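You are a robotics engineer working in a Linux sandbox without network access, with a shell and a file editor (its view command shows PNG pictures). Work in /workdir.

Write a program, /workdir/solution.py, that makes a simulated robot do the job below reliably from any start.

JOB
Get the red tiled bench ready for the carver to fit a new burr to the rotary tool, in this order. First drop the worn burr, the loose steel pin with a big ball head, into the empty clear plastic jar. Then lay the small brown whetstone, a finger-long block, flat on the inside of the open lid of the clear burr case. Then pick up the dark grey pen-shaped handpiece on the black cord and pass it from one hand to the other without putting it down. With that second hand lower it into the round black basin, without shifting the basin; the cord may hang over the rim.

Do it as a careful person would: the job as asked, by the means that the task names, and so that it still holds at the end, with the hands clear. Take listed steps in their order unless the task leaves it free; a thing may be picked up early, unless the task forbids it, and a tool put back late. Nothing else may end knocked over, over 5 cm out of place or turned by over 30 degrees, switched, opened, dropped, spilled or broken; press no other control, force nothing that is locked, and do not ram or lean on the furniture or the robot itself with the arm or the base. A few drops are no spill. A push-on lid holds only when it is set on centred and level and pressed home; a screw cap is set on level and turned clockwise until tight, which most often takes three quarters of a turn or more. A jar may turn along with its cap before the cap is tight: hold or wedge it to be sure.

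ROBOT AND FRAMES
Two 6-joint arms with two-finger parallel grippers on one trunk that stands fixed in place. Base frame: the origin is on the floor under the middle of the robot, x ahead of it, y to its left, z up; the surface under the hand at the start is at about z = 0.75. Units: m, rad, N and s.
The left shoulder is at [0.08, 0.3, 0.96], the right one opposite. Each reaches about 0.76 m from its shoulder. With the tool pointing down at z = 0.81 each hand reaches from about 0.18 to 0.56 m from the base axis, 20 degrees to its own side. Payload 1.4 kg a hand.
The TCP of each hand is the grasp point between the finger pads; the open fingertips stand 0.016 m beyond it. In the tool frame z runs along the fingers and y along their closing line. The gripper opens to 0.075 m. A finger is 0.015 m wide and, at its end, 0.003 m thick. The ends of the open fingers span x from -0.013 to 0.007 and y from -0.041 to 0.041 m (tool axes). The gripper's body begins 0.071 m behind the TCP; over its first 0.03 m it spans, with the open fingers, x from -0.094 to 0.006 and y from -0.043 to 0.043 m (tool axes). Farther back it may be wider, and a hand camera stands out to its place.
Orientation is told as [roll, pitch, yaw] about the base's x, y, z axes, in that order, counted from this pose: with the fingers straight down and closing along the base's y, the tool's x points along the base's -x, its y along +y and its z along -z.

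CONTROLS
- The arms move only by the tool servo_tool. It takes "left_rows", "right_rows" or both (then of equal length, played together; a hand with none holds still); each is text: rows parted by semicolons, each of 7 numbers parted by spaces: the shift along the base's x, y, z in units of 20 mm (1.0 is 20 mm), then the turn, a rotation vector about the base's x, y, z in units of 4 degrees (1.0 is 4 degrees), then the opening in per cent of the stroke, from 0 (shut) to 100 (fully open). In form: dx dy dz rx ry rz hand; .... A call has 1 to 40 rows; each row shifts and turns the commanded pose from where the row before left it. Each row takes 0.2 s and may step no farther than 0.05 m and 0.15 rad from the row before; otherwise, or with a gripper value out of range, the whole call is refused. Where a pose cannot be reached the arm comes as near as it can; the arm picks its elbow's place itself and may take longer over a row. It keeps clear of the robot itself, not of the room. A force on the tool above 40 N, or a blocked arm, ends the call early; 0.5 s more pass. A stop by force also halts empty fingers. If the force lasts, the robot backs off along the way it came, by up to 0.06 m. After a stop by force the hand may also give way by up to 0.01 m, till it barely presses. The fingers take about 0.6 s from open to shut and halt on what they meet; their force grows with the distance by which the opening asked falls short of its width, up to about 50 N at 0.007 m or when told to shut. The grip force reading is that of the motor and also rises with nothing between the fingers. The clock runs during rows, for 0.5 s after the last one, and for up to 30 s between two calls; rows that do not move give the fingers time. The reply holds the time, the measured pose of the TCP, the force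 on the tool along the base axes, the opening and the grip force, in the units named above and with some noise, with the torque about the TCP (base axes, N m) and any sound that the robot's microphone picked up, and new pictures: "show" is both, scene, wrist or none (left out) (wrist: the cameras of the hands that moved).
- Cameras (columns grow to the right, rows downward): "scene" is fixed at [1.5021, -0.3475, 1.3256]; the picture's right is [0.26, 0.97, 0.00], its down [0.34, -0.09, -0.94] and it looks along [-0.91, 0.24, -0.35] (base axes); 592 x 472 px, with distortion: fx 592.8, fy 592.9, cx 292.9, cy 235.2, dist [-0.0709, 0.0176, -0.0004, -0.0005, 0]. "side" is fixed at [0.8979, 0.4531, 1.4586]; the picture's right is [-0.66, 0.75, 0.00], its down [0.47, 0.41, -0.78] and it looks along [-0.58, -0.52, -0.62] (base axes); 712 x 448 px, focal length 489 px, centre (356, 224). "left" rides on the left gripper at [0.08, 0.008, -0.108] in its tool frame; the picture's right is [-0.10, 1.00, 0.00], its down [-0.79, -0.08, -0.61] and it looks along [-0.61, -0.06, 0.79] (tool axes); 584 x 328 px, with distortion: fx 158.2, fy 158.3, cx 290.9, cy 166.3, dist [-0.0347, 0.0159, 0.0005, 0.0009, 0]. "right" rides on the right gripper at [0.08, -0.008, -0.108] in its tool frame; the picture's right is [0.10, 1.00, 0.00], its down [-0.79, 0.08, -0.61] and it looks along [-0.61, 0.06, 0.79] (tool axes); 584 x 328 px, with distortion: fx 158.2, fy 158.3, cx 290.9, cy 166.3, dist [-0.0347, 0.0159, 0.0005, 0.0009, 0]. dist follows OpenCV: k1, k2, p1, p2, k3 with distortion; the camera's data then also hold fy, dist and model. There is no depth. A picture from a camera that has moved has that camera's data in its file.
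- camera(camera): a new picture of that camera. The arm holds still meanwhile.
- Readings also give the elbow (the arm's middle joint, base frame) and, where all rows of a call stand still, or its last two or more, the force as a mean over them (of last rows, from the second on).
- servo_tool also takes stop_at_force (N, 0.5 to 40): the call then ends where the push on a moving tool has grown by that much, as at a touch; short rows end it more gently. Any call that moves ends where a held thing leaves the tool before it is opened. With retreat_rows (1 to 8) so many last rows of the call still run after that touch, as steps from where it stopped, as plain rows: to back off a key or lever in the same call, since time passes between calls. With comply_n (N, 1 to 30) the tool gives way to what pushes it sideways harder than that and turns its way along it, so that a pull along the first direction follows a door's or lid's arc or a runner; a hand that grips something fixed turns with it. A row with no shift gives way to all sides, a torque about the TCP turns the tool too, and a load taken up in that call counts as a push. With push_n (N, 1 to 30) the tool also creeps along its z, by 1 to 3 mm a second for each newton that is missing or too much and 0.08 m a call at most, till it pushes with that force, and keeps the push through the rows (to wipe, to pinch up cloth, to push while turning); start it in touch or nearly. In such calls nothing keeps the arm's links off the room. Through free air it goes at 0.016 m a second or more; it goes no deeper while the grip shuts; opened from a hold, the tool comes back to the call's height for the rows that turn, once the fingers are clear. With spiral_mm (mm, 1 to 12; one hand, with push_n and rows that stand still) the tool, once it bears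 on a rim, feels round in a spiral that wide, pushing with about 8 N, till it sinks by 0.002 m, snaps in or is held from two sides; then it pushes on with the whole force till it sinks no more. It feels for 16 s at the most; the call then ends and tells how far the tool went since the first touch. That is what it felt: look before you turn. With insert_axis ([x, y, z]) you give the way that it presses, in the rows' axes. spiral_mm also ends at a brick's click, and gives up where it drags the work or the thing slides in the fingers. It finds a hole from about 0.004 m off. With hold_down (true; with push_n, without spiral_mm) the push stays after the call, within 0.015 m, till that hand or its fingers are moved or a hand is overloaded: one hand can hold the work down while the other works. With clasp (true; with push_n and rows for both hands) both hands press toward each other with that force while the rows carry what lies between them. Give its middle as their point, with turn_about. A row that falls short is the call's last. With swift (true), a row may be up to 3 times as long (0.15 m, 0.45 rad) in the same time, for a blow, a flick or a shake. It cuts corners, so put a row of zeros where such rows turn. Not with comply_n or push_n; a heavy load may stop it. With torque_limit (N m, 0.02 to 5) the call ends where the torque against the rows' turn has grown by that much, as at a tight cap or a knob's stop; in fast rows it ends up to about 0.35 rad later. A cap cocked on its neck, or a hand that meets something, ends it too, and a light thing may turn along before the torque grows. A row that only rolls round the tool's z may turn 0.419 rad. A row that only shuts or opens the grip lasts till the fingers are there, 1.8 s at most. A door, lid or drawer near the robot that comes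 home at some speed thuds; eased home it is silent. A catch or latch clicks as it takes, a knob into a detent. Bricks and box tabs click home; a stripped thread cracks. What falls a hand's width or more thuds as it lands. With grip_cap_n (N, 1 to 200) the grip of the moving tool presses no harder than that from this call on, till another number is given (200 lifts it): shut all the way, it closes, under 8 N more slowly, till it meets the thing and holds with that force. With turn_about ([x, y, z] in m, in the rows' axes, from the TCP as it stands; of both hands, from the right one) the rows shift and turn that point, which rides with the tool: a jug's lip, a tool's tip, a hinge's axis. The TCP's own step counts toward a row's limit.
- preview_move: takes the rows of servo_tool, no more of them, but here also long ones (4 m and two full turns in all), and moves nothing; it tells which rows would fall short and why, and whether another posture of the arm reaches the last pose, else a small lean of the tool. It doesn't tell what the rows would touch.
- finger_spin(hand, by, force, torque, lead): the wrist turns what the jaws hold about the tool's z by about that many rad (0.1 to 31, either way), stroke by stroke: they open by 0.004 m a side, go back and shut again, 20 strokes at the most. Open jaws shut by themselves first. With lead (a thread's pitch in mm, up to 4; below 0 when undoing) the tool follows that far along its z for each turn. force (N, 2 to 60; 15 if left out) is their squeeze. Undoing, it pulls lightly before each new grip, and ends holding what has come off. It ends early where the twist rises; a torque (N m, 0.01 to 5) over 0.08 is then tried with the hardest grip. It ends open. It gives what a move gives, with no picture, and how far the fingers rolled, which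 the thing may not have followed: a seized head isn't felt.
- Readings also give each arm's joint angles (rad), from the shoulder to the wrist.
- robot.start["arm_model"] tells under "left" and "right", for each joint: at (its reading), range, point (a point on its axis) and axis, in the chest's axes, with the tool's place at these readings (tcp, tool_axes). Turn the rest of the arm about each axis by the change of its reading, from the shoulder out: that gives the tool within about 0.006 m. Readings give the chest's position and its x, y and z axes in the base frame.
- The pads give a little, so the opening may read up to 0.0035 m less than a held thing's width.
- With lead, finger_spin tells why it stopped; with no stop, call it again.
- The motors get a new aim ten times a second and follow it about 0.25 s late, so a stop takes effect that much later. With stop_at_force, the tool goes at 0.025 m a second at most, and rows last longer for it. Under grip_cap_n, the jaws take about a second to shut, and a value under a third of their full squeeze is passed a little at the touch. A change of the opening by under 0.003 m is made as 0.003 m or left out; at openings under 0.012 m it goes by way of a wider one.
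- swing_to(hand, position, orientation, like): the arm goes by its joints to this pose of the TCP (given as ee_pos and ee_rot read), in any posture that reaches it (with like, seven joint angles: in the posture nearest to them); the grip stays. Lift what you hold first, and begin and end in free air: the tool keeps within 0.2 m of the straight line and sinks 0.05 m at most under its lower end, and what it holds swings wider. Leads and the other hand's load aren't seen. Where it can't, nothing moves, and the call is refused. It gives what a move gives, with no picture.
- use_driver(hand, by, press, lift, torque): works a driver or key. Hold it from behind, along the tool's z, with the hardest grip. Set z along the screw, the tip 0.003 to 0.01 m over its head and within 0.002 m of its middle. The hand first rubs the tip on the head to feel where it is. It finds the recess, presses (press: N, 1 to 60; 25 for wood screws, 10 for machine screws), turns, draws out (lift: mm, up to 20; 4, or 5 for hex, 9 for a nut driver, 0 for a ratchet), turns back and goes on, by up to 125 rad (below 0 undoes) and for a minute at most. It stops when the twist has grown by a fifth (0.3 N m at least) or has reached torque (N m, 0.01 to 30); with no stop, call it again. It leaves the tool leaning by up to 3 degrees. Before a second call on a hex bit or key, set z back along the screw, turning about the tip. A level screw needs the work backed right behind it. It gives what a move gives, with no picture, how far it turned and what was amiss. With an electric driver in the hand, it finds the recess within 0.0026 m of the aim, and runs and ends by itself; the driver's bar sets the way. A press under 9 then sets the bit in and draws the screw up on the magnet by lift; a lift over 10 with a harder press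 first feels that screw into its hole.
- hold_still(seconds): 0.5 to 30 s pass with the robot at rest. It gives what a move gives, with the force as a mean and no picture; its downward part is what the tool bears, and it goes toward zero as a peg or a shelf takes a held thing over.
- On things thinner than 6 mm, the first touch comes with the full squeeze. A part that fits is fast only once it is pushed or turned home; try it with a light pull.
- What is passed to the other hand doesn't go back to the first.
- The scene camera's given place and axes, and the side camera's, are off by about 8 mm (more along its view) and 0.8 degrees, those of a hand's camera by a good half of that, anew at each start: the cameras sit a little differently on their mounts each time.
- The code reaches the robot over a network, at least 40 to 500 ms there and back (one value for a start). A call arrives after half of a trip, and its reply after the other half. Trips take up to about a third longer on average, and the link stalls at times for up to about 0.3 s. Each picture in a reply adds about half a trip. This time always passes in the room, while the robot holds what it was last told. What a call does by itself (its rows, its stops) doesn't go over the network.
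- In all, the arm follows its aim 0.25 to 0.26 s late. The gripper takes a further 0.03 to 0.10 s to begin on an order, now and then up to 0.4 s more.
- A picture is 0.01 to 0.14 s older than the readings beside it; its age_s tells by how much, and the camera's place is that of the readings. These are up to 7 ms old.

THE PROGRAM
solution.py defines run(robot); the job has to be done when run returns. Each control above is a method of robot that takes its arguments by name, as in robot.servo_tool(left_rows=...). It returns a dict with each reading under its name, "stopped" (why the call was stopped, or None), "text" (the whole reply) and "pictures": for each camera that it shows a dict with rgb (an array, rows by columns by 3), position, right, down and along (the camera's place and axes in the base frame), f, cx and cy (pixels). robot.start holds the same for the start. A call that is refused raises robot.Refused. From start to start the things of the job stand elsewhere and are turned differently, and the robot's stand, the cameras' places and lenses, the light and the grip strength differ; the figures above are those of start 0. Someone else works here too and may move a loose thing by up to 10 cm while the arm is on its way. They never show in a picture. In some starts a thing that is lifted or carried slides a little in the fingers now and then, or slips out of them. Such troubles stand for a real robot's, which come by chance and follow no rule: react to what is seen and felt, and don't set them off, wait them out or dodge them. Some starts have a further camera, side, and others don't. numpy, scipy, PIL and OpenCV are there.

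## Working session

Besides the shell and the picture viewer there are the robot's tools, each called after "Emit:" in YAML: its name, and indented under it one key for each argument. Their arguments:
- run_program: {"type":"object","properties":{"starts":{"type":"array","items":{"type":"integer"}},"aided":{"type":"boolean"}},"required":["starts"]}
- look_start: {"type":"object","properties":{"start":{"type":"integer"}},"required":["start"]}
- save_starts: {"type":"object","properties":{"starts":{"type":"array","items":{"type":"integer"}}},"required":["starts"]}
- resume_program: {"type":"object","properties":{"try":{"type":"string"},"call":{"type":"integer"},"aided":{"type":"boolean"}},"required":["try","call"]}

Start 0 reads:
time_s: 0.0
left_ee_pos: [0.3059, 0.3024, 1.0333]
left_ee_rot: [0.005, -0.002, 0.0]
left_wrist_force: [-0.6, 1.1, 0.9]
left_moment: [0.02, -0.03, 0.0]
left_opening: 0.075
left_grip_force: 0.0
left_joint angles: [-0.005, 0.084, 0.0, 1.525, 1.529, 1.576, -0.005]
left_elbow: [0.1021, 0.2998, 1.2231]
right_ee_pos: [0.2343, -0.1387, 1.0343]
right_ee_rot: [0.005, 0.002, 0.002]
right_wrist_force: [-0.4, -0.8, -0.2]
right_moment: [0.0, 0.03, 0.03]
right_opening: 0.075
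right_grip_force: 0.0
right_joint angles: [0.634, 0.016, 0.0, 1.593, 1.531, 1.566, 0.632]
right_elbow: [0.0791, -0.286, 1.2241]
chest position: [-0.0001, -0.0, 0.9601]
chest axes: [[1.0, -0.0002, 0.0], [0.0002, 1.0, 0.0], [0.0, 0.0, 1.0]]
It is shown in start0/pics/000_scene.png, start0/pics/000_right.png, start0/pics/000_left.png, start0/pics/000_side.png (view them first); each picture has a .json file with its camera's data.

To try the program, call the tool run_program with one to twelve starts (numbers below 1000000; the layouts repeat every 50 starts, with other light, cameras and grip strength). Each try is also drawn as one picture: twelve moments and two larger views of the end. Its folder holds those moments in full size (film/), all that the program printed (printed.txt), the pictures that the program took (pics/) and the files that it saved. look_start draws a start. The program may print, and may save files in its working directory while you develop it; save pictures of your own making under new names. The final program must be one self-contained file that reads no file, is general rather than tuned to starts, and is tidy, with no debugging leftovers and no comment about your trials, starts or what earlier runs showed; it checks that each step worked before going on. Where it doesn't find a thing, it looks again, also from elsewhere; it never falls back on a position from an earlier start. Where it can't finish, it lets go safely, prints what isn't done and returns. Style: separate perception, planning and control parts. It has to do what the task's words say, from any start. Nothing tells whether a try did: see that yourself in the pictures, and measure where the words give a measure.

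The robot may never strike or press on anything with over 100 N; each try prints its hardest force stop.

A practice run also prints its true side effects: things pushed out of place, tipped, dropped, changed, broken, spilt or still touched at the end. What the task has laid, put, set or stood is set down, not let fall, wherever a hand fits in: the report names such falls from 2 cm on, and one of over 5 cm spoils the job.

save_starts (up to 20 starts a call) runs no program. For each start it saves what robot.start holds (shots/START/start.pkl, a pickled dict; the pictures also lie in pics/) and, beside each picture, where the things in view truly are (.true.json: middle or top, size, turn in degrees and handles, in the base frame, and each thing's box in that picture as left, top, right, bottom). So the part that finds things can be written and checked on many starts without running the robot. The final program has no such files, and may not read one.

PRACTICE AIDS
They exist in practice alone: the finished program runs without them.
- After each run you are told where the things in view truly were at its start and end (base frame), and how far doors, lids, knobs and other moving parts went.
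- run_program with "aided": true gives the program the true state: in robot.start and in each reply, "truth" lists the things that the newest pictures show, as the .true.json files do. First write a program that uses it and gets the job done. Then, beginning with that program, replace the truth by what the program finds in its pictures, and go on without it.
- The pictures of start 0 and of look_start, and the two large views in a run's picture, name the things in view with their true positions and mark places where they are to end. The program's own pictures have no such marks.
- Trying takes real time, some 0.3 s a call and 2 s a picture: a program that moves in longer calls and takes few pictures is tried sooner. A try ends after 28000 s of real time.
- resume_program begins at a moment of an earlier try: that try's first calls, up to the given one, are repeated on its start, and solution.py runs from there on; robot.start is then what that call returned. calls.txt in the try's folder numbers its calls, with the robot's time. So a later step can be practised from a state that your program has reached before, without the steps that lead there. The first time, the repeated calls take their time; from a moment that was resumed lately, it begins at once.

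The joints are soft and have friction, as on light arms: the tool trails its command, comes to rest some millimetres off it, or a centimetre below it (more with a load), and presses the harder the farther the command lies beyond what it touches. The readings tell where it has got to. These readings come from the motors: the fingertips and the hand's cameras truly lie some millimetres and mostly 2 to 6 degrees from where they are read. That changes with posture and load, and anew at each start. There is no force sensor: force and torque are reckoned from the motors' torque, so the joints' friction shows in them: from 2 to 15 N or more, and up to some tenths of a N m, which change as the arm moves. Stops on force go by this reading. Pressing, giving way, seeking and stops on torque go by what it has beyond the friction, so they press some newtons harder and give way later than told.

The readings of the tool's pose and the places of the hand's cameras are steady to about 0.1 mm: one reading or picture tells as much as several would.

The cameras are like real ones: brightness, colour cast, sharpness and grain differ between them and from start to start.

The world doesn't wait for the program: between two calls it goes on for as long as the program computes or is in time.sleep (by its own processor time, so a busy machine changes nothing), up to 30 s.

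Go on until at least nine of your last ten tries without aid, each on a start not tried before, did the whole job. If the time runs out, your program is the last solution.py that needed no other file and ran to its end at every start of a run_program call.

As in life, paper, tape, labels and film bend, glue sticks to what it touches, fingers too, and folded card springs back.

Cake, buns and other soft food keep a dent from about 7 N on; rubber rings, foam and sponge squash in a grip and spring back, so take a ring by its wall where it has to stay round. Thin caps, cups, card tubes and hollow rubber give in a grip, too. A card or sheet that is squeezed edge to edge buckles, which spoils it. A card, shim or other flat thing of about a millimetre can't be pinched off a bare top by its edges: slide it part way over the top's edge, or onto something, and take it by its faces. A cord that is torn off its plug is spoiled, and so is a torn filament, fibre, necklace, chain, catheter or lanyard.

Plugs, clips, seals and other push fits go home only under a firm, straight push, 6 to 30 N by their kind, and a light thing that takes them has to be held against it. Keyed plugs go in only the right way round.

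```bash
cd /workdir; ls -laR . | head -60; cat start0/pics/*.json | head -150; nproc; free -g; python3 -V; pip list 2>/dev/null
```

```text
.:
total 16
drwxr-xr-x  4 agent agent 4096 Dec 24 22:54 .
drwxr-xr-x 22 root  root  4096 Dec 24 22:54 ..
drwxr-xr-x  2 agent agent 4096 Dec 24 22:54 pics
drwxr-xr-x  3 agent agent 4096 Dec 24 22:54 start0

./pics:
total 8
drwxr-xr-x 2 agent agent 4096 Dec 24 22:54 .
drwxr-xr-x 4 agent agent 4096 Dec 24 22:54 ..

./start0:
total 12
drwxr-xr-x 3 agent agent 4096 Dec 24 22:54 .
drwxr-xr-x 4 agent agent 4096 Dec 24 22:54 ..
drwxr-xr-x 2 agent agent 4096 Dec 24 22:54 pics

./start0/pics:
total 1440
drwxr-xr-x 2 agent agent   4096 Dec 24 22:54 .
drwxr-xr-x 3 agent agent   4096 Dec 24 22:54 ..
-rw-r--r-- 1 agent agent    274 Jan  1  1970 000_left.json
-rw-r--r-- 1 agent agent 293357 Jan  1  1970 000_left.png
-rw-r--r-- 1 agent agent    275 Jan  1  1970 000_right.json
-rw-r--r-- 1 agent agent 254848 Jan  1  1970 000_right.png
-rw-r--r-- 1 agent agent    275 Jan  1  1970 000_scene.json
-rw-r--r-- 1 agent agent 363991 Jan  1  1970 000_scene.png
-rw-r--r-- 1 agent agent    197 Jan  1  1970 000_side.json
-rw-r--r-- 1 agent agent 531232 Jan  1  1970 000_side.png
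{"position": [0.2258, 0.3096, 1.1401], "right": [0.0971, 0.9953, 0.0056], "down": [0.7865, -0.0801, 0.6124], "along": [0.61, -0.055, -0.7905], "f": 158.2, "cx": 290.9, "cy": 166.3, "fy": 158.3, "dist": [-0.0347, 0.0159, 0.0005, 0.0009, 0], "model": "radial", "age_s": 0.015}{"position": [0.1546, -0.1478, 1.1421], "right": [-0.0994, 0.995, 0.0055], "down": [0.7885, 0.0755, 0.6104], "along": [0.6069, 0.065, -0.7921], "f": 158.2, "cx": 290.9, "cy": 166.3, "fy": 158.3, "dist": [-0.0347, 0.0159, 0.0005, 0.0009, 0], "model": "radial", "age_s": 0.033}{"position": [1.5021, -0.3475, 1.3256], "right": [0.2585, 0.966, 0.0], "down": [0.335, -0.0896, -0.938], "along": [-0.9061, 0.2424, -0.3467], "f": 592.8, "cx": 292.9, "cy": 235.2, "fy": 592.9, "dist": [-0.0709, 0.0176, -0.0004, -0.0005, 0], "model": "radial", "age_s": 0.093}{"position": [0.8979, 0.4531, 1.4586], "right": [-0.6628, 0.7488, 0.0], "down": [0.4677, 0.414, -0.7809], "along": [-0.5847, -0.5176, -0.6246], "f": 489.1, "cx": 356.0, "cy": 224.0, "age_s": 0.099}2
               total        used        free      shared  buff/cache   available
Mem:               3           0           3           0           0           3
Swap:              0           0           0
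Python 3.13.15
```

View /workdir/start0/pics/000_scene.png

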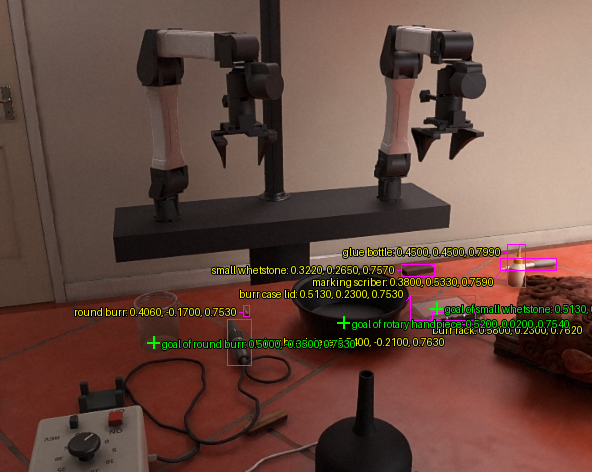

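View /workdir/start0/pics/000_right.png

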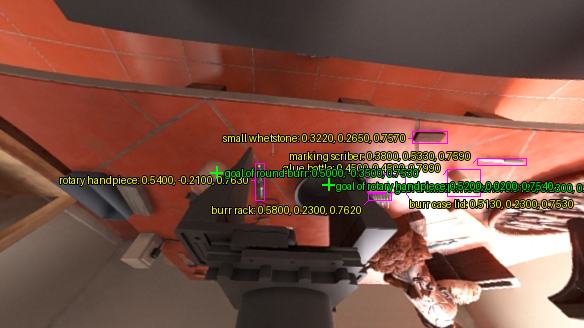

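View /workdir/start0/pics/000_left.png

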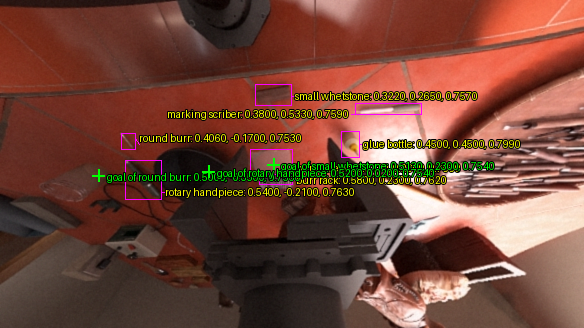

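View /workdir/start0/pics/000_side.png

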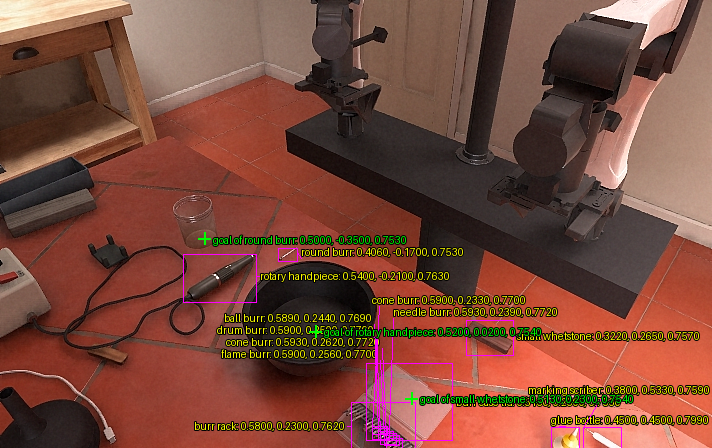

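Emit:
save_starts:
  starts: [0,1,2,3,4,5,6,7,8,9,10,11,12,13,14,15,16,17,18,19]

```text
shots/0: start.pkl, pics/000_scene.true.json, pics/000_right.true.json, pics/000_left.true.json, pics/000_side.true.json
shots/1: start.pkl, pics/000_scene.true.json, pics/000_right.true.json, pics/000_left.true.json, pics/000_side.true.json
shots/2: start.pkl, pics/000_scene.true.json, pics/000_right.true.json, pics/000_left.true.json, pics/000_side.true.json
shots/3: start.pkl, pics/000_scene.true.json, pics/000_right.true.json, pics/000_left.true.json, pics/000_side.true.json
shots/4: start.pkl, pics/000_scene.true.json, pics/000_right.true.json, pics/000_left.true.json, pics/000_side.true.json
shots/5: start.pkl, pics/000_scene.true.json, pics/000_right.true.json, pics/000_left.true.json, pics/000_side.true.json
shots/6: start.pkl, pics/000_scene.true.json, pics/000_right.true.json, pics/000_left.true.json, pics/000_side.true.json
shots/7: start.pkl, pics/000_scene.true.json, pics/000_right.true.json, pics/000_left.true.json, pics/000_side.true.json
shots/8: start.pkl, pics/000_scene.true.json, pics/000_right.true.json, pics/000_left.true.json, pics/000_side.true.json
shots/9: start.pkl, pics/000_scene.true.json, pics/000_right.true.json, pics/000_left.true.json, pics/000_side.true.json
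shots/10: start.pkl, pics/000_scene.true.json, pics/000_right.true.json, pics/000_left.true.json, pics/000_side.true.json
shots/11: start.pkl, pics/000_scene.true.json, pics/000_right.true.json, pics/000_left.true.json, pics/000_side.true.json
shots/12: start.pkl, pics/000_scene.true.json, pics/000_right.true.json, pics/000_left.true.json, pics/000_side.true.json
shots/13: start.pkl, pics/000_scene.true.json, pics/000_right.true.json, pics/000_left.true.json, pics/000_side.true.json
shots/14: start.pkl, pics/000_scene.true.json, pics/000_right.true.json, pics/000_left.true.json, pics/000_side.true.json
shots/15: start.pkl, pics/000_scene.true.json, pics/000_right.true.json, pics/000_left.true.json, pics/000_side.true.json
shots/16: start.pkl, pics/000_scene.true.json, pics/000_right.true.json, pics/000_left.true.json, pics/000_side.true.json
shots/17: start.pkl, pics/000_scene.true.json, pics/000_right.true.json, pics/000_left.true.json, pics/000_side.true.json
shots/18: start.pkl, pics/000_scene.true.json, pics/000_right.true.json, pics/000_left.true.json, pics/000_side.true.json
shots/19: start.pkl, pics/000_scene.true.json, pics/000_right.true.json, pics/000_left.true.json, pics/000_side.true.json
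```

```bash
cd /workdir; python3 -c "
import numpy, scipy, cv2, PIL; print(numpy.__version__, scipy.__version__, cv2.__version__, PIL.__version__)
try:
  import matplotlib; print('mpl')
except Exception as e: print(e)
for m in ['sklearn','skimage','torch','numba']:
  try:
    __import__(m); print(m)
  except Exception as e: print(e)
"; which gcc g++ cc; ls -R shots | head -40
```

```text
2.3.5 1.16.1 4.12.0 12.3.0
No module named 'matplotlib'
No module named 'sklearn'
No module named 'skimage'
No module named 'torch'
No module named 'numba'
shots:
0
1
10
11
12
13
14
15
16
17
18
19
2
3
4
5
6
7
8
9

shots/0:
pics
start.pkl

shots/0/pics:
000_left.json
000_left.png
000_left.true.json
000_right.json
000_right.png
000_right.true.json
000_scene.json
000_scene.png
000_scene.true.json
000_side.json
000_side.png
000_side.true.json
which: no gcc in (/usr/local/sbin:/usr/local/bin:/usr/sbin:/usr/bin:/sbin:/bin)
which: no g++ in (/usr/local/sbin:/usr/local/bin:/usr/sbin:/usr/bin:/sbin:/bin)
which: no cc in (/usr/local/sbin:/usr/local/bin:/usr/sbin:/usr/bin:/sbin:/bin)
```

```bash
cd /workdir; python3 -c "
import pickle, json
d=pickle.load(open('shots/0/start.pkl','rb'))
for k,v in d.items():
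    if k=='pictures':
        for c,p in v.items(): print(c,{a:(b.shape if a=='rgb' else b) for a,b in p.items()})
    else: print(k,':',v)
"; cat shots/0/pics/000_side.true.json; echo; cat shots/0/pics/000_scene.true.json; for i in $(seq 0 19); do ls shots/$i/pics | wc -l; done
```

```text
stopped : None
text : time_s: 0.0
left_ee_pos: [0.3059, 0.3024, 1.0333]
left_ee_rot: [0.005, -0.002, 0.0]
left_wrist_force: [-0.6, 1.1, 0.9]
left_moment: [0.02, -0.03, 0.0]
left_opening: 0.075
left_grip_force: 0.0
left_joint angles: [-0.005, 0.084, 0.0, 1.525, 1.529, 1.576, -0.005]
left_elbow: [0.1021, 0.2998, 1.2231]
right_ee_pos: [0.2343, -0.1387, 1.0343]
right_ee_rot: [0.005, 0.002, 0.002]
right_wrist_force: [-0.4, -0.8, -0.2]
right_moment: [0.0, 0.03, 0.03]
right_opening: 0.075
right_grip_force: 0.0
right_joint angles: [0.634, 0.016, 0.0, 1.593, 1.531, 1.566, 0.632]
right_elbow: [0.0791, -0.286, 1.2241]
chest position: [-0.0001, -0.0, 0.9601]
chest axes: [[1.0, -0.0002, 0.0], [0.0002, 1.0, 0.0], [0.0, 0.0, 1.0]]
time_s : 0.0
left_ee_pos : [0.3059, 0.3024, 1.0333]
left_ee_rot : [0.005, -0.002, 0.0]
left_wrist_force : [-0.6, 1.1, 0.9]
left_moment : [0.02, -0.03, 0.0]
left_opening : 0.075
left_grip_force : 0.0
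left_joint angles : [-0.005, 0.084, 0.0, 1.525, 1.529, 1.576, -0.005]
left_elbow : [0.1021, 0.2998, 1.2231]
right_ee_pos : [0.2343, -0.1387, 1.0343]
right_ee_rot : [0.005, 0.002, 0.002]
right_wrist_force : [-0.4, -0.8, -0.2]
right_moment : [0.0, 0.03, 0.03]
right_opening : 0.075
right_grip_force : 0.0
right_joint angles : [0.634, 0.016, 0.0, 1.593, 1.531, 1.566, 0.632]
right_elbow : [0.0791, -0.286, 1.2241]
chest position : [-0.0001, -0.0, 0.9601]
chest axes : [[1.0, -0.0002, 0.0], [0.0002, 1.0, 0.0], [0.0, 0.0, 1.0]]
scene {'position': array([ 1.5021, -0.3475,  1.3256]), 'right': array([0.2585, 0.966 , 0.    ]), 'down': array([ 0.335 , -0.0896, -0.938 ]), 'along': array([-0.9061,  0.2424, -0.3467]), 'f': 592.8, 'cx': 292.9, 'cy': 235.2, 'fy': 592.9, 'dist': array([-0.0709,  0.0176, -0.0004, -0.0005,  0.    ]), 'model': 'radial', 'age_s': 0.093, 'rgb': (472, 592, 3)}
right {'position': array([ 0.1546, -0.1478,  1.1421]), 'right': array([-0.0994,  0.995 ,  0.0055]), 'down': array([0.7885, 0.0755, 0.6104]), 'along': array([ 0.6069,  0.065 , -0.7921]), 'f': 158.2, 'cx': 290.9, 'cy': 166.3, 'fy': 158.3, 'dist': array([-0.0347,  0.0159,  0.0005,  0.0009,  0.    ]), 'model': 'radial', 'age_s': 0.033, 'rgb': (328, 584, 3)}
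left {'position': array([0.2258, 0.3096, 1.1401]), 'right': array([0.0971, 0.9953, 0.0056]), 'down': array([ 0.7865, -0.0801,  0.6124]), 'along': array([ 0.61  , -0.055 , -0.7905]), 'f': 158.2, 'cx': 290.9, 'cy': 166.3, 'fy': 158.3, 'dist': array([-0.0347,  0.0159,  0.0005,  0.0009,  0.    ]), 'model': 'radial', 'age_s': 0.015, 'rgb': (328, 584, 3)}
side {'position': array([0.8979, 0.4531, 1.4586]), 'right': array([-0.6628,  0.7488,  0.    ]), 'down': array([ 0.4677,  0.414 , -0.7809]), 'along': array([-0.5847, -0.5176, -0.6246]), 'f': 489.1, 'cx': 356.0, 'cy': 224.0, 'age_s': 0.099, 'rgb': (448, 712, 3)}
arm_model : {'left': {'at': [-0.00524, 0.08395, 0.0, 1.52577, 1.52978, 1.57673, -0.00471], 'range': [[-2.58309, 3.01942], [-1.53589, 2.05949], [0.0, 0.0], [0.03491, 3.05433], [-1.53589, 1.53589], [0.03491, 3.10669], [-2.05949, 2.05949]], 'point': [[0.06, 0.3, -0.0409], [0.08, 0.3001, 0.0], [0.08, 0.3001, 0.0], [0.1021, 0.3002, 0.2631], [0.3493, 0.3015, 0.3135], [0.3889, 0.3017, 0.2395], [0.3495, 0.3017, 0.2042]], 'axis': [[0.0, 0.0, -1.0], [-0.0052, 1.0, 0.0], [0.0, 0.0, 0.0], [-0.0052, 1.0, 0.0], [-0.0052, 1.0, 0.0], [1.0, 0.0052, 0.002], [-0.002, -0.0059, 1.0]], 'slides': [False, False, False, False, False, False, False], 'tcp': [0.3058, 0.3025, 0.0731], 'tool_axes': [[-1.0, -0.0005, -0.002], [-0.0005, 1.0, 0.0059], [0.002, 0.0059, -1.0]]}, 'right': {'at': [0.63338, 0.01553, 0.0, 1.59418, 1.52978, 1.56521, 0.63129], 'range': [[-2.58309, 3.01942], [-1.53589, 2.05949], [0.0, 0.0], [0.03491, 3.05433], [-1.53589, 1.53589], [0.03491, 3.10669], [-2.05949, 2.05949]], 'point': [[0.06, -0.3, -0.0409], [0.0761, -0.2881, 0.0], [0.0761, -0.2881, 0.0], [0.0794, -0.2857, 0.264], [0.2786, -0.1394, 0.3144], [0.3106, -0.116, 0.2405], [0.2787, -0.1392, 0.2051]], 'axis': [[0.0, 0.0, 1.0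], [-0.5919, 0.806, 0.0], [0.0, 0.0, 0.0], [-0.5919, 0.806, 0.0], [-0.5919, 0.806, 0.0], [-0.806, -0.5919, -0.002], [-0.0017, 0.0057, -1.0]], 'slides': [False, False, False, False, False, False, False], 'tcp': [0.2345, -0.1385, 0.0742], 'tool_axes': [[-1.0, -0.0022, 0.0017], [-0.0022, 1.0, 0.0057], [-0.0017, 0.0057, -1.0]]}}
{"time_s": 0.0, "things": [{"name": "round burr", "centre": [0.406, -0.17, 0.753], "size": [0.007, 0.007, 0.052], "yaw": -90.0, "tilt": 87, "foot_top_z": [0.747, 0.758], "box": [278, 248, 297, 261]}, {"name": "plastic jar", "top": [0.5, -0.35, 0.753], "size": [0.044, 0.044], "yaw": -90.0}, {"name": "small whetstone", "centre": [0.322, 0.265, 0.757], "size": [0.078, 0.028, 0.014], "yaw": 94.0, "tilt": 0, "foot_top_z": [0.75, 0.764], "box": [466, 320, 513, 355]}, {"name": "burr case lid", "top": [0.513, 0.23, 0.754], "size": [0.112, 0.068], "yaw": -90.0}, {"name": "rotary handpiece", "centre": [0.54, -0.21, 0.763], "size": [0.029, 0.027, 0.156], "yaw": -90.0, "tilt": 91, "foot_top_z": [0.748, 0.778], "box": [183, 254, 256, 302]}, {"name": "black rubber basin", "top": [0.52, 0.02, 0.754], "size": [0.12, 0.12], "yaw": -90.0}, {"name": "glue bottle", "centre": [0.45, 0.45, 0.799], "size": [0.035, 0.035, 0.098], "yaw": -90.0, "tilt": 0, "foot_top_z": [0.75, 0.848], "box": [551, 427, 579, 448]}, {"name": "burr case lid", "centre": [0.513, 0.23, 0.753], "handles": [[0.475, 0.23, 0.755]], "moves": "turns", "axis": [0.0, -1.0, 0.0], "pivot": [0.552, 0.23, 0.76], "now": 180.0, "shut_open": [0.0, 180.0], "box": [366, 363, 452, 440]}, {"name": "marking scriber", "centre": [0.38, 0.533, 0.759], "size": [0.154, 0.018, 0.018], "yaw": -90.0, "tilt": 0, "foot_top_z": [0.75, 0.768], "box": [583, 427, 621, 448]}, {"name": "flame burr", "centre": [0.59, 0.256, 0.77], "size":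 [0.004, 0.004, 0.044], "yaw": -90.0, "tilt": 53, "foot_top_z": [0.755, 0.785], "box": [384, 435, 399, 445]}, {"name": "cone burr", "centre": [0.593, 0.262, 0.772], "size": [0.004, 0.004, 0.051], "yaw": -90.0, "tilt": 54, "foot_top_z": [0.755, 0.789], "box": [386, 438, 402, 448]}, {"name": "drum burr", "centre": [0.59, 0.25, 0.77], "size": [0.004, 0.004, 0.042], "yaw": -90.0, "tilt": 54, "foot_top_z": [0.755, 0.784], "box": [380, 433, 396, 444]}, {"name": "burr rack", "centre": [0.58, 0.23, 0.762], "moves": "turns", "axis": [0.0, -1.0, 0.0], "pivot": [0.573, 0.23, 0.757], "now": 38.7, "shut_open": [0.0, 75.0], "box": [351, 402, 415, 448]}, {"name": "ball burr", "centre": [0.589, 0.244, 0.769], "size": [0.005, 0.005, 0.04], "yaw": -90.0, "tilt": 54, "foot_top_z": [0.755, 0.783], "box": [378, 431, 393, 440]}, {"name": "needle burr", "centre": [0.593, 0.239, 0.772], "size": [0.003, 0.003, 0.051], "yaw": -90.0, "tilt": 54, "foot_top_z": [0.756, 0.789], "box": [372, 428, 389, 439]}, {"name": "cone burr", "centre": [0.59, 0.233, 0.77], "size": [0.004, 0.004, 0.043], "yaw": -90.0, "tilt": 53, "foot_top_z": [0.755, 0.784], "box": [372, 426, 387, 434]}]}
{"time_s": 0.0, "things": [{"name": "round burr", "centre": [0.406, -0.17, 0.753], "size": [0.007, 0.007, 0.052], "yaw": -90.0, "tilt": 87, "foot_top_z": [0.747, 0.758], "box": [243, 305, 249, 316]}, {"name": "plastic jar", "top": [0.5, -0.35, 0.753], "size": [0.044, 0.044], "yaw": -90.0}, {"name": "small whetstone", "centre": [0.322, 0.265, 0.757], "size": [0.078, 0.028, 0.014], "yaw": 94.0, "tilt": 0, "foot_top_z": [0.75, 0.764], "box": [401, 264, 434, 276]}, {"name": "burr case lid", "top": [0.513, 0.23, 0.754], "size": [0.112, 0.068], "yaw": -90.0}, {"name": "rotary handpiece", "centre": [0.54, -0.21, 0.763], "size": [0.029,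 0.027, 0.156], "yaw": -90.0, "tilt": 91, "foot_top_z": [0.748, 0.778], "box": [227, 319, 251, 365]}, {"name": "black rubber basin", "top": [0.52, 0.02, 0.754], "size": [0.12, 0.12], "yaw": -90.0}, {"name": "glue bottle", "centre": [0.45, 0.45, 0.799], "size": [0.035, 0.035, 0.098], "yaw": -90.0, "tilt": 0, "foot_top_z": [0.75, 0.848], "box": [507, 244, 525, 287]}, {"name": "burr case lid", "centre": [0.513, 0.23, 0.753], "handles": [[0.475, 0.23, 0.755]], "moves": "turns", "axis": [0.0, -1.0, 0.0], "pivot": [0.552, 0.23, 0.76], "now": 180.0, "shut_open": [0.0, 180.0], "box": [410, 295, 475, 320]}, {"name": "marking scriber", "centre": [0.38, 0.533, 0.759], "size": [0.154, 0.018, 0.018], "yaw": -90.0, "tilt": 0, "foot_top_z": [0.75, 0.768], "box": [500, 258, 556, 270]}, {"name": "flame burr", "centre": [0.59, 0.256, 0.77], "size": [0.004, 0.004, 0.044], "yaw": -90.0, "tilt": 53, "foot_top_z": [0.755, 0.785]}, {"name": "cone burr", "centre": [0.593, 0.262, 0.772], "size": [0.004, 0.004, 0.051], "yaw": -90.0, "tilt": 54, "foot_top_z": [0.755, 0.789]}, {"name": "drum burr", "centre": [0.59, 0.25, 0.77], "size": [0.004, 0.004, 0.042], "yaw": -90.0, "tilt": 54, "foot_top_z": [0.755, 0.784]}, {"name": "burr rack", "centre": [0.58, 0.23, 0.762], "moves": "turns", "axis": [0.0, -1.0, 0.0], "pivot": [0.573, 0.23, 0.757], "now": 38.7, "shut_open": [0.0, 75.0], "box": [432, 312, 485, 324]}, {"name": "ball burr", "centre": [0.589, 0.244, 0.769], "size": [0.005, 0.005, 0.04], "yaw": -90.0, "tilt": 54, "foot_top_z": [0.755, 0.783]}, {"name": "needle burr", "centre": [0.593, 0.239, 0.772], "size": [0.003, 0.003, 0.051], "yaw": -90.0, "tilt": 54, "foot_top_z": [0.756, 0.789]}, {"name": "cone burr", "centre": [0.59, 0.233, 0.77], "size": [0.004, 0.004, 0.043], "yaw": -90.0, "tilt": 53, "foot_top_z":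 [0.755, 0.784]}]}12
12
12
12
12
12
12
12
12
12
12
12
12
12
12
12
12
12
12
12
```

Emit:
save_starts:
  starts: [20,21,22,23,24,25,26,27,28,29,30,31,32,33,34,35]

```text
shots/20: start.pkl, pics/000_scene.true.json, pics/000_right.true.json, pics/000_left.true.json, pics/000_side.true.json
shots/21: start.pkl, pics/000_scene.true.json, pics/000_right.true.json, pics/000_left.true.json, pics/000_side.true.json
shots/22: start.pkl, pics/000_scene.true.json, pics/000_right.true.json, pics/000_left.true.json, pics/000_side.true.json
shots/23: start.pkl, pics/000_scene.true.json, pics/000_right.true.json, pics/000_left.true.json, pics/000_side.true.json
shots/24: start.pkl, pics/000_scene.true.json, pics/000_right.true.json, pics/000_left.true.json, pics/000_side.true.json
shots/25: start.pkl, pics/000_scene.true.json, pics/000_right.true.json, pics/000_left.true.json, pics/000_side.true.json
shots/26: start.pkl, pics/000_scene.true.json, pics/000_right.true.json, pics/000_left.true.json, pics/000_side.true.json
shots/27: start.pkl, pics/000_scene.true.json, pics/000_right.true.json, pics/000_left.true.json, pics/000_side.true.json
shots/28: start.pkl, pics/000_scene.true.json, pics/000_right.true.json, pics/000_left.true.json, pics/000_side.true.json
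shots/29: start.pkl, pics/000_scene.true.json, pics/000_right.true.json, pics/000_left.true.json, pics/000_side.true.json
shots/30: start.pkl, pics/000_scene.true.json, pics/000_right.true.json, pics/000_left.true.json, pics/000_side.true.json
shots/31: start.pkl, pics/000_scene.true.json, pics/000_right.true.json, pics/000_left.true.json, pics/000_side.true.json
shots/32: start.pkl, pics/000_scene.true.json, pics/000_right.true.json, pics/000_left.true.json, pics/000_side.true.json
shots/33: start.pkl, pics/000_scene.true.json, pics/000_right.true.json, pics/000_left.true.json, pics/000_side.true.json
shots/34: start.pkl, pics/000_scene.true.json, pics/000_right.true.json, pics/000_left.true.json, pics/000_side.true.json
shots/35: start.pkl, pics/000_scene.true.json, pics/000_right.true.json, pics/000_left.true.json, pics/000_side.true.json
```

```bash
cd /workdir; mkdir -p dev; cat > dev/common.py <<'E'
import pickle, json, glob, os, numpy as np, cv2
def load(s):
    return pickle.load(open(f'/workdir/shots/{s}/start.pkl','rb'))
def truth(s):
    out={}
    for f in sorted(glob.glob(f'/workdir/shots/{s}/pics/*.true.json')):
        for t in json.load(open(f))['things']:
            k=t['name']+('_top' if 'top' in t else '')
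            out.setdefault(k,t)
    return out
def starts():
    return sorted(int(x) for x in os.listdir('/workdir/shots'))
def save(name,rgb):
    cv2.imwrite(name,np.ascontiguousarray(rgb[...,::-1]))
def grid(ims,n):
    h=max(i.shape[0] for i in ims); w=max(i.shape[1] for i in ims)
    rows=(len(ims)+n-1)//n
    G=np.zeros((rows*h,n*w,3),np.uint8)
    for k,i in enumerate(ims):
        if i.ndim==2: i=np.dstack([i]*3)
        G[k//n*h:k//n*h+i.shape[0],k%n*w:k%n*w+i.shape[1]]=i
    return G
E
cd dev; python3 -c "
from common import *
for s in starts():
    t=truth(s); d=load(s)
    def g(k,f='centre'):
        return t[k].get(f) if k in t else None
    print(s,list(d['pictures']))
    for k in ['round burr','plastic jar_top','small whetstone','burr case lid_top','burr case lid','rotary handpiece','black rubber basin_top','glue bottle','marking scriber']:
        if k in t: print('   ',k,{a:b for a,b in t[k].items() if a not in ('name','box','moves','shut_open','handles','foot_top_z')})
    print('   ',d['left_ee_pos'],d['right_ee_pos'],d['chest position'],[k for k in t if 'burr' not in k and k not in ['plastic jar_top','small whetstone','rotary handpiece','black rubber basin_top','glue bottle','marking scriber']])
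    if s>=7: break
"
```

```text
0 ['scene', 'right', 'left', 'side']
    round burr {'centre': [0.406, -0.17, 0.753], 'size': [0.007, 0.007, 0.052], 'yaw': -90.0, 'tilt': 87}
    plastic jar_top {'top': [0.5, -0.35, 0.753], 'size': [0.044, 0.044], 'yaw': -90.0}
    small whetstone {'centre': [0.322, 0.265, 0.757], 'size': [0.078, 0.028, 0.014], 'yaw': 94.0, 'tilt': 0}
    burr case lid_top {'top': [0.513, 0.23, 0.754], 'size': [0.112, 0.068], 'yaw': -90.0}
    burr case lid {'centre': [0.513, 0.23, 0.753], 'axis': [0.0, -1.0, 0.0], 'pivot': [0.552, 0.23, 0.76], 'now': 180.0}
    rotary handpiece {'centre': [0.54, -0.21, 0.763], 'size': [0.029, 0.027, 0.156], 'yaw': -90.0, 'tilt': 91}
    black rubber basin_top {'top': [0.52, 0.02, 0.754], 'size': [0.12, 0.12], 'yaw': -90.0}
    glue bottle {'centre': [0.45, 0.45, 0.799], 'size': [0.035, 0.035, 0.098], 'yaw': -90.0, 'tilt': 0}
    marking scriber {'centre': [0.38, 0.533, 0.759], 'size': [0.154, 0.018, 0.018], 'yaw': -90.0, 'tilt': 0}
    [0.3059, 0.3024, 1.0333] [0.2343, -0.1387, 1.0343] [-0.0001, -0.0, 0.9601] []
1 ['scene', 'right', 'left', 'side']
    round burr {'centre': [0.406, -0.12, 0.753], 'size': [0.007, 0.007, 0.052], 'yaw': -90.0, 'tilt': 87}
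    plastic jar_top {'top': [0.5, -0.3, 0.753], 'size': [0.044, 0.044], 'yaw': -90.0}
    small whetstone {'centre': [0.344, 0.361, 0.757], 'size': [0.078, 0.028, 0.014], 'yaw': -59.0, 'tilt': 0}
    burr case lid_top {'top': [0.513, 0.28, 0.754], 'size': [0.112, 0.068], 'yaw': -90.0}
    burr case lid {'centre': [0.513, 0.28, 0.753], 'axis': [0.0, -1.0, 0.0], 'pivot': [0.552, 0.28, 0.76], 'now': 180.0}
    rotary handpiece {'centre': [0.54, -0.16, 0.763], 'size': [0.029, 0.027, 0.156], 'yaw': -90.0, 'tilt': 91}
    black rubber basin_top {'top': [0.52, 0.07, 0.754], 'size': [0.12, 0.12], 'yaw': -90.0}
    [0.397, 0.2994, 0.885] [0.3985, -0.2992, 0.8846] [0.0001, -0.0001, 0.9599] ['plastic jar']
2 ['scene', 'right', 'left', 'side']
    round burr {'centre': [0.356, -0.17, 0.753], 'size': [0.007, 0.007, 0.052], 'yaw': -90.0, 'tilt': 87}
    plastic jar_top {'top': [0.45, -0.35, 0.753], 'size': [0.044, 0.044], 'yaw': -90.0}
    small whetstone {'centre': [0.306, 0.179, 0.757], 'size': [0.078, 0.028, 0.014], 'yaw': 47.0, 'tilt': 0}
    burr case lid_top {'top': [0.463, 0.23, 0.754], 'size': [0.112, 0.068], 'yaw': -90.0}
    burr case lid {'centre': [0.463, 0.23, 0.753], 'axis': [0.0, -1.0, 0.0], 'pivot': [0.502, 0.23, 0.76], 'now': 180.0}
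    rotary handpiece {'centre': [0.49, -0.21, 0.763], 'size': [0.029, 0.027, 0.156], 'yaw': -90.0, 'tilt': 91}
    black rubber basin_top {'top': [0.47, 0.02, 0.754], 'size': [0.12, 0.12], 'yaw': -90.0}
    glue bottle {'centre': [0.4, 0.45, 0.799], 'size': [0.035, 0.035, 0.098], 'yaw': -90.0, 'tilt': 0}
    [0.3981, 0.3028, 0.8857] [0.3976, -0.3029, 0.8847] [0.0001, -0.0001, 0.9599] ['plastic jar', 'collet ring']
3 ['scene', 'right', 'left', 'side']
    round burr {'centre': [0.456, -0.12, 0.753], 'size': [0.007, 0.007, 0.052], 'yaw': -90.0, 'tilt': 87}
    plastic jar_top {'top': [0.55, -0.3, 0.753], 'size': [0.044, 0.044], 'yaw': -90.0}
    small whetstone {'centre': [0.409, 0.322, 0.757], 'size': [0.078, 0.028, 0.014], 'yaw': -6.0, 'tilt': 0}
    burr case lid_top {'top': [0.563, 0.28, 0.754], 'size': [0.112, 0.068], 'yaw': -90.0}
    rotary handpiece {'centre': [0.59, -0.16, 0.763], 'size': [0.029, 0.027, 0.156], 'yaw': -90.0, 'tilt': 91}
    black rubber basin_top {'top': [0.57, 0.07, 0.754], 'size': [0.12, 0.12], 'yaw': -90.0}
    [0.238, 0.1361, 1.0339] [0.397, -0.3003, 0.8844] [0.0001, 0.0, 0.96] ['plastic jar', 'collet ring', 'handpiece rest', 'handpiece cord', 'black rubber basin']
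4 ['scene', 'right', 'left', 'side']
    round burr {'centre': [0.406, -0.12, 0.753], 'size': [0.007, 0.007, 0.052], 'yaw': -90.0, 'tilt': 87}
    plastic jar_top {'top': [0.5, -0.3, 0.753], 'size': [0.044, 0.044], 'yaw': -90.0}
    small whetstone {'centre': [0.311, 0.322, 0.757], 'size': [0.078, 0.028, 0.014], 'yaw': -140.0, 'tilt': 0}
    burr case lid_top {'top': [0.513, 0.28, 0.754], 'size': [0.112, 0.068], 'yaw': -90.0}
    burr case lid {'centre': [0.513, 0.28, 0.753], 'axis': [0.0, -1.0, 0.0], 'pivot': [0.552, 0.28, 0.76], 'now': 180.0}
    rotary handpiece {'centre': [0.54, -0.16, 0.763], 'size': [0.029, 0.027, 0.156], 'yaw': -90.0, 'tilt': 91}
    black rubber basin_top {'top': [0.52, 0.07, 0.754], 'size': [0.12, 0.12], 'yaw': -90.0}
    [0.2392, 0.1341, 1.0338] [0.3983, -0.2996, 0.8846] [-0.0, -0.0, 0.9601] ['plastic jar', 'collet ring', 'handpiece rest', 'handpiece cord', 'black rubber basin', 'pale stick offcut', 'power switch']
5 ['scene', 'right', 'left', 'side']
    round burr {'centre': [0.406, -0.12, 0.753], 'size': [0.007, 0.007, 0.052], 'yaw': -90.0, 'tilt': 87}
    plastic jar_top {'top': [0.5, -0.3, 0.753], 'size': [0.044, 0.044], 'yaw': -90.0}
    small whetstone {'centre': [0.34, 0.367, 0.757], 'size': [0.078, 0.028, 0.014], 'yaw': 139.0, 'tilt': 0}
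    burr case lid_top {'top': [0.513, 0.28, 0.754], 'size': [0.112, 0.068], 'yaw': -90.0}
    burr case lid {'centre': [0.513, 0.28, 0.753], 'axis': [0.0, -1.0, 0.0], 'pivot': [0.552, 0.28, 0.76], 'now': 180.0}
    rotary handpiece {'centre': [0.54, -0.16, 0.763], 'size': [0.029, 0.027, 0.156], 'yaw': -90.0, 'tilt': 91}
    black rubber basin_top {'top': [0.52, 0.07, 0.754], 'size': [0.12, 0.12], 'yaw': -90.0}
    [0.3978, 0.3033, 0.8858] [0.398, -0.3008, 0.8848] [-0.0001, 0.0, 0.96] ['plastic jar']
6 ['scene', 'right', 'left', 'side']
    round burr {'centre': [0.356, -0.17, 0.753], 'size': [0.007, 0.007, 0.052], 'yaw': -90.0, 'tilt': 87}
    plastic jar_top {'top': [0.45, -0.35, 0.753], 'size': [0.044, 0.044], 'yaw': -90.0}
    small whetstone {'centre': [0.334, 0.334, 0.757], 'size': [0.078, 0.028, 0.014], 'yaw': 14.0, 'tilt': 0}
    burr case lid_top {'top': [0.463, 0.23, 0.754], 'size': [0.112, 0.068], 'yaw': -90.0}
    burr case lid {'centre': [0.463, 0.23, 0.753], 'axis': [0.0, -1.0, 0.0], 'pivot': [0.502, 0.23, 0.76], 'now': 180.0}
    rotary handpiece {'centre': [0.49, -0.21, 0.763], 'size': [0.029, 0.027, 0.156], 'yaw': -90.0, 'tilt': 91}
    black rubber basin_top {'top': [0.47, 0.02, 0.754], 'size': [0.12, 0.12], 'yaw': -90.0}
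    glue bottle {'centre': [0.4, 0.45, 0.799], 'size': [0.035, 0.035, 0.098], 'yaw': -90.0, 'tilt': 0}
    [0.244, 0.1225, 1.033] [0.2525, -0.4679, 1.033] [0.0, -0.0001, 0.9601] ['plastic jar', 'black rubber basin', 'collet ring', 'handpiece rest']
7 ['scene', 'right', 'left', 'side']
    round burr {'centre': [0.456, -0.12, 0.753], 'size': [0.007, 0.007, 0.052], 'yaw': -90.0, 'tilt': 87}
    plastic jar_top {'top': [0.55, -0.3, 0.753], 'size': [0.044, 0.044], 'yaw': -90.0}
    small whetstone {'centre': [0.485, 0.372, 0.757], 'size': [0.078, 0.028, 0.014], 'yaw': 88.0, 'tilt': 0}
    burr case lid_top {'top': [0.563, 0.28, 0.754], 'size': [0.112, 0.068], 'yaw': -90.0}
    rotary handpiece {'centre': [0.59, -0.16, 0.763], 'size': [0.029, 0.027, 0.156], 'yaw': -90.0, 'tilt': 91}
    black rubber basin_top {'top': [0.57, 0.07, 0.754], 'size': [0.12, 0.12], 'yaw': -90.0}
    [0.2342, 0.1425, 1.0338] [0.3974, -0.2993, 0.8844] [0.0001, -0.0, 0.9599] ['plastic jar', 'collet ring', 'handpiece rest', 'handpiece cord', 'black rubber basin']
```

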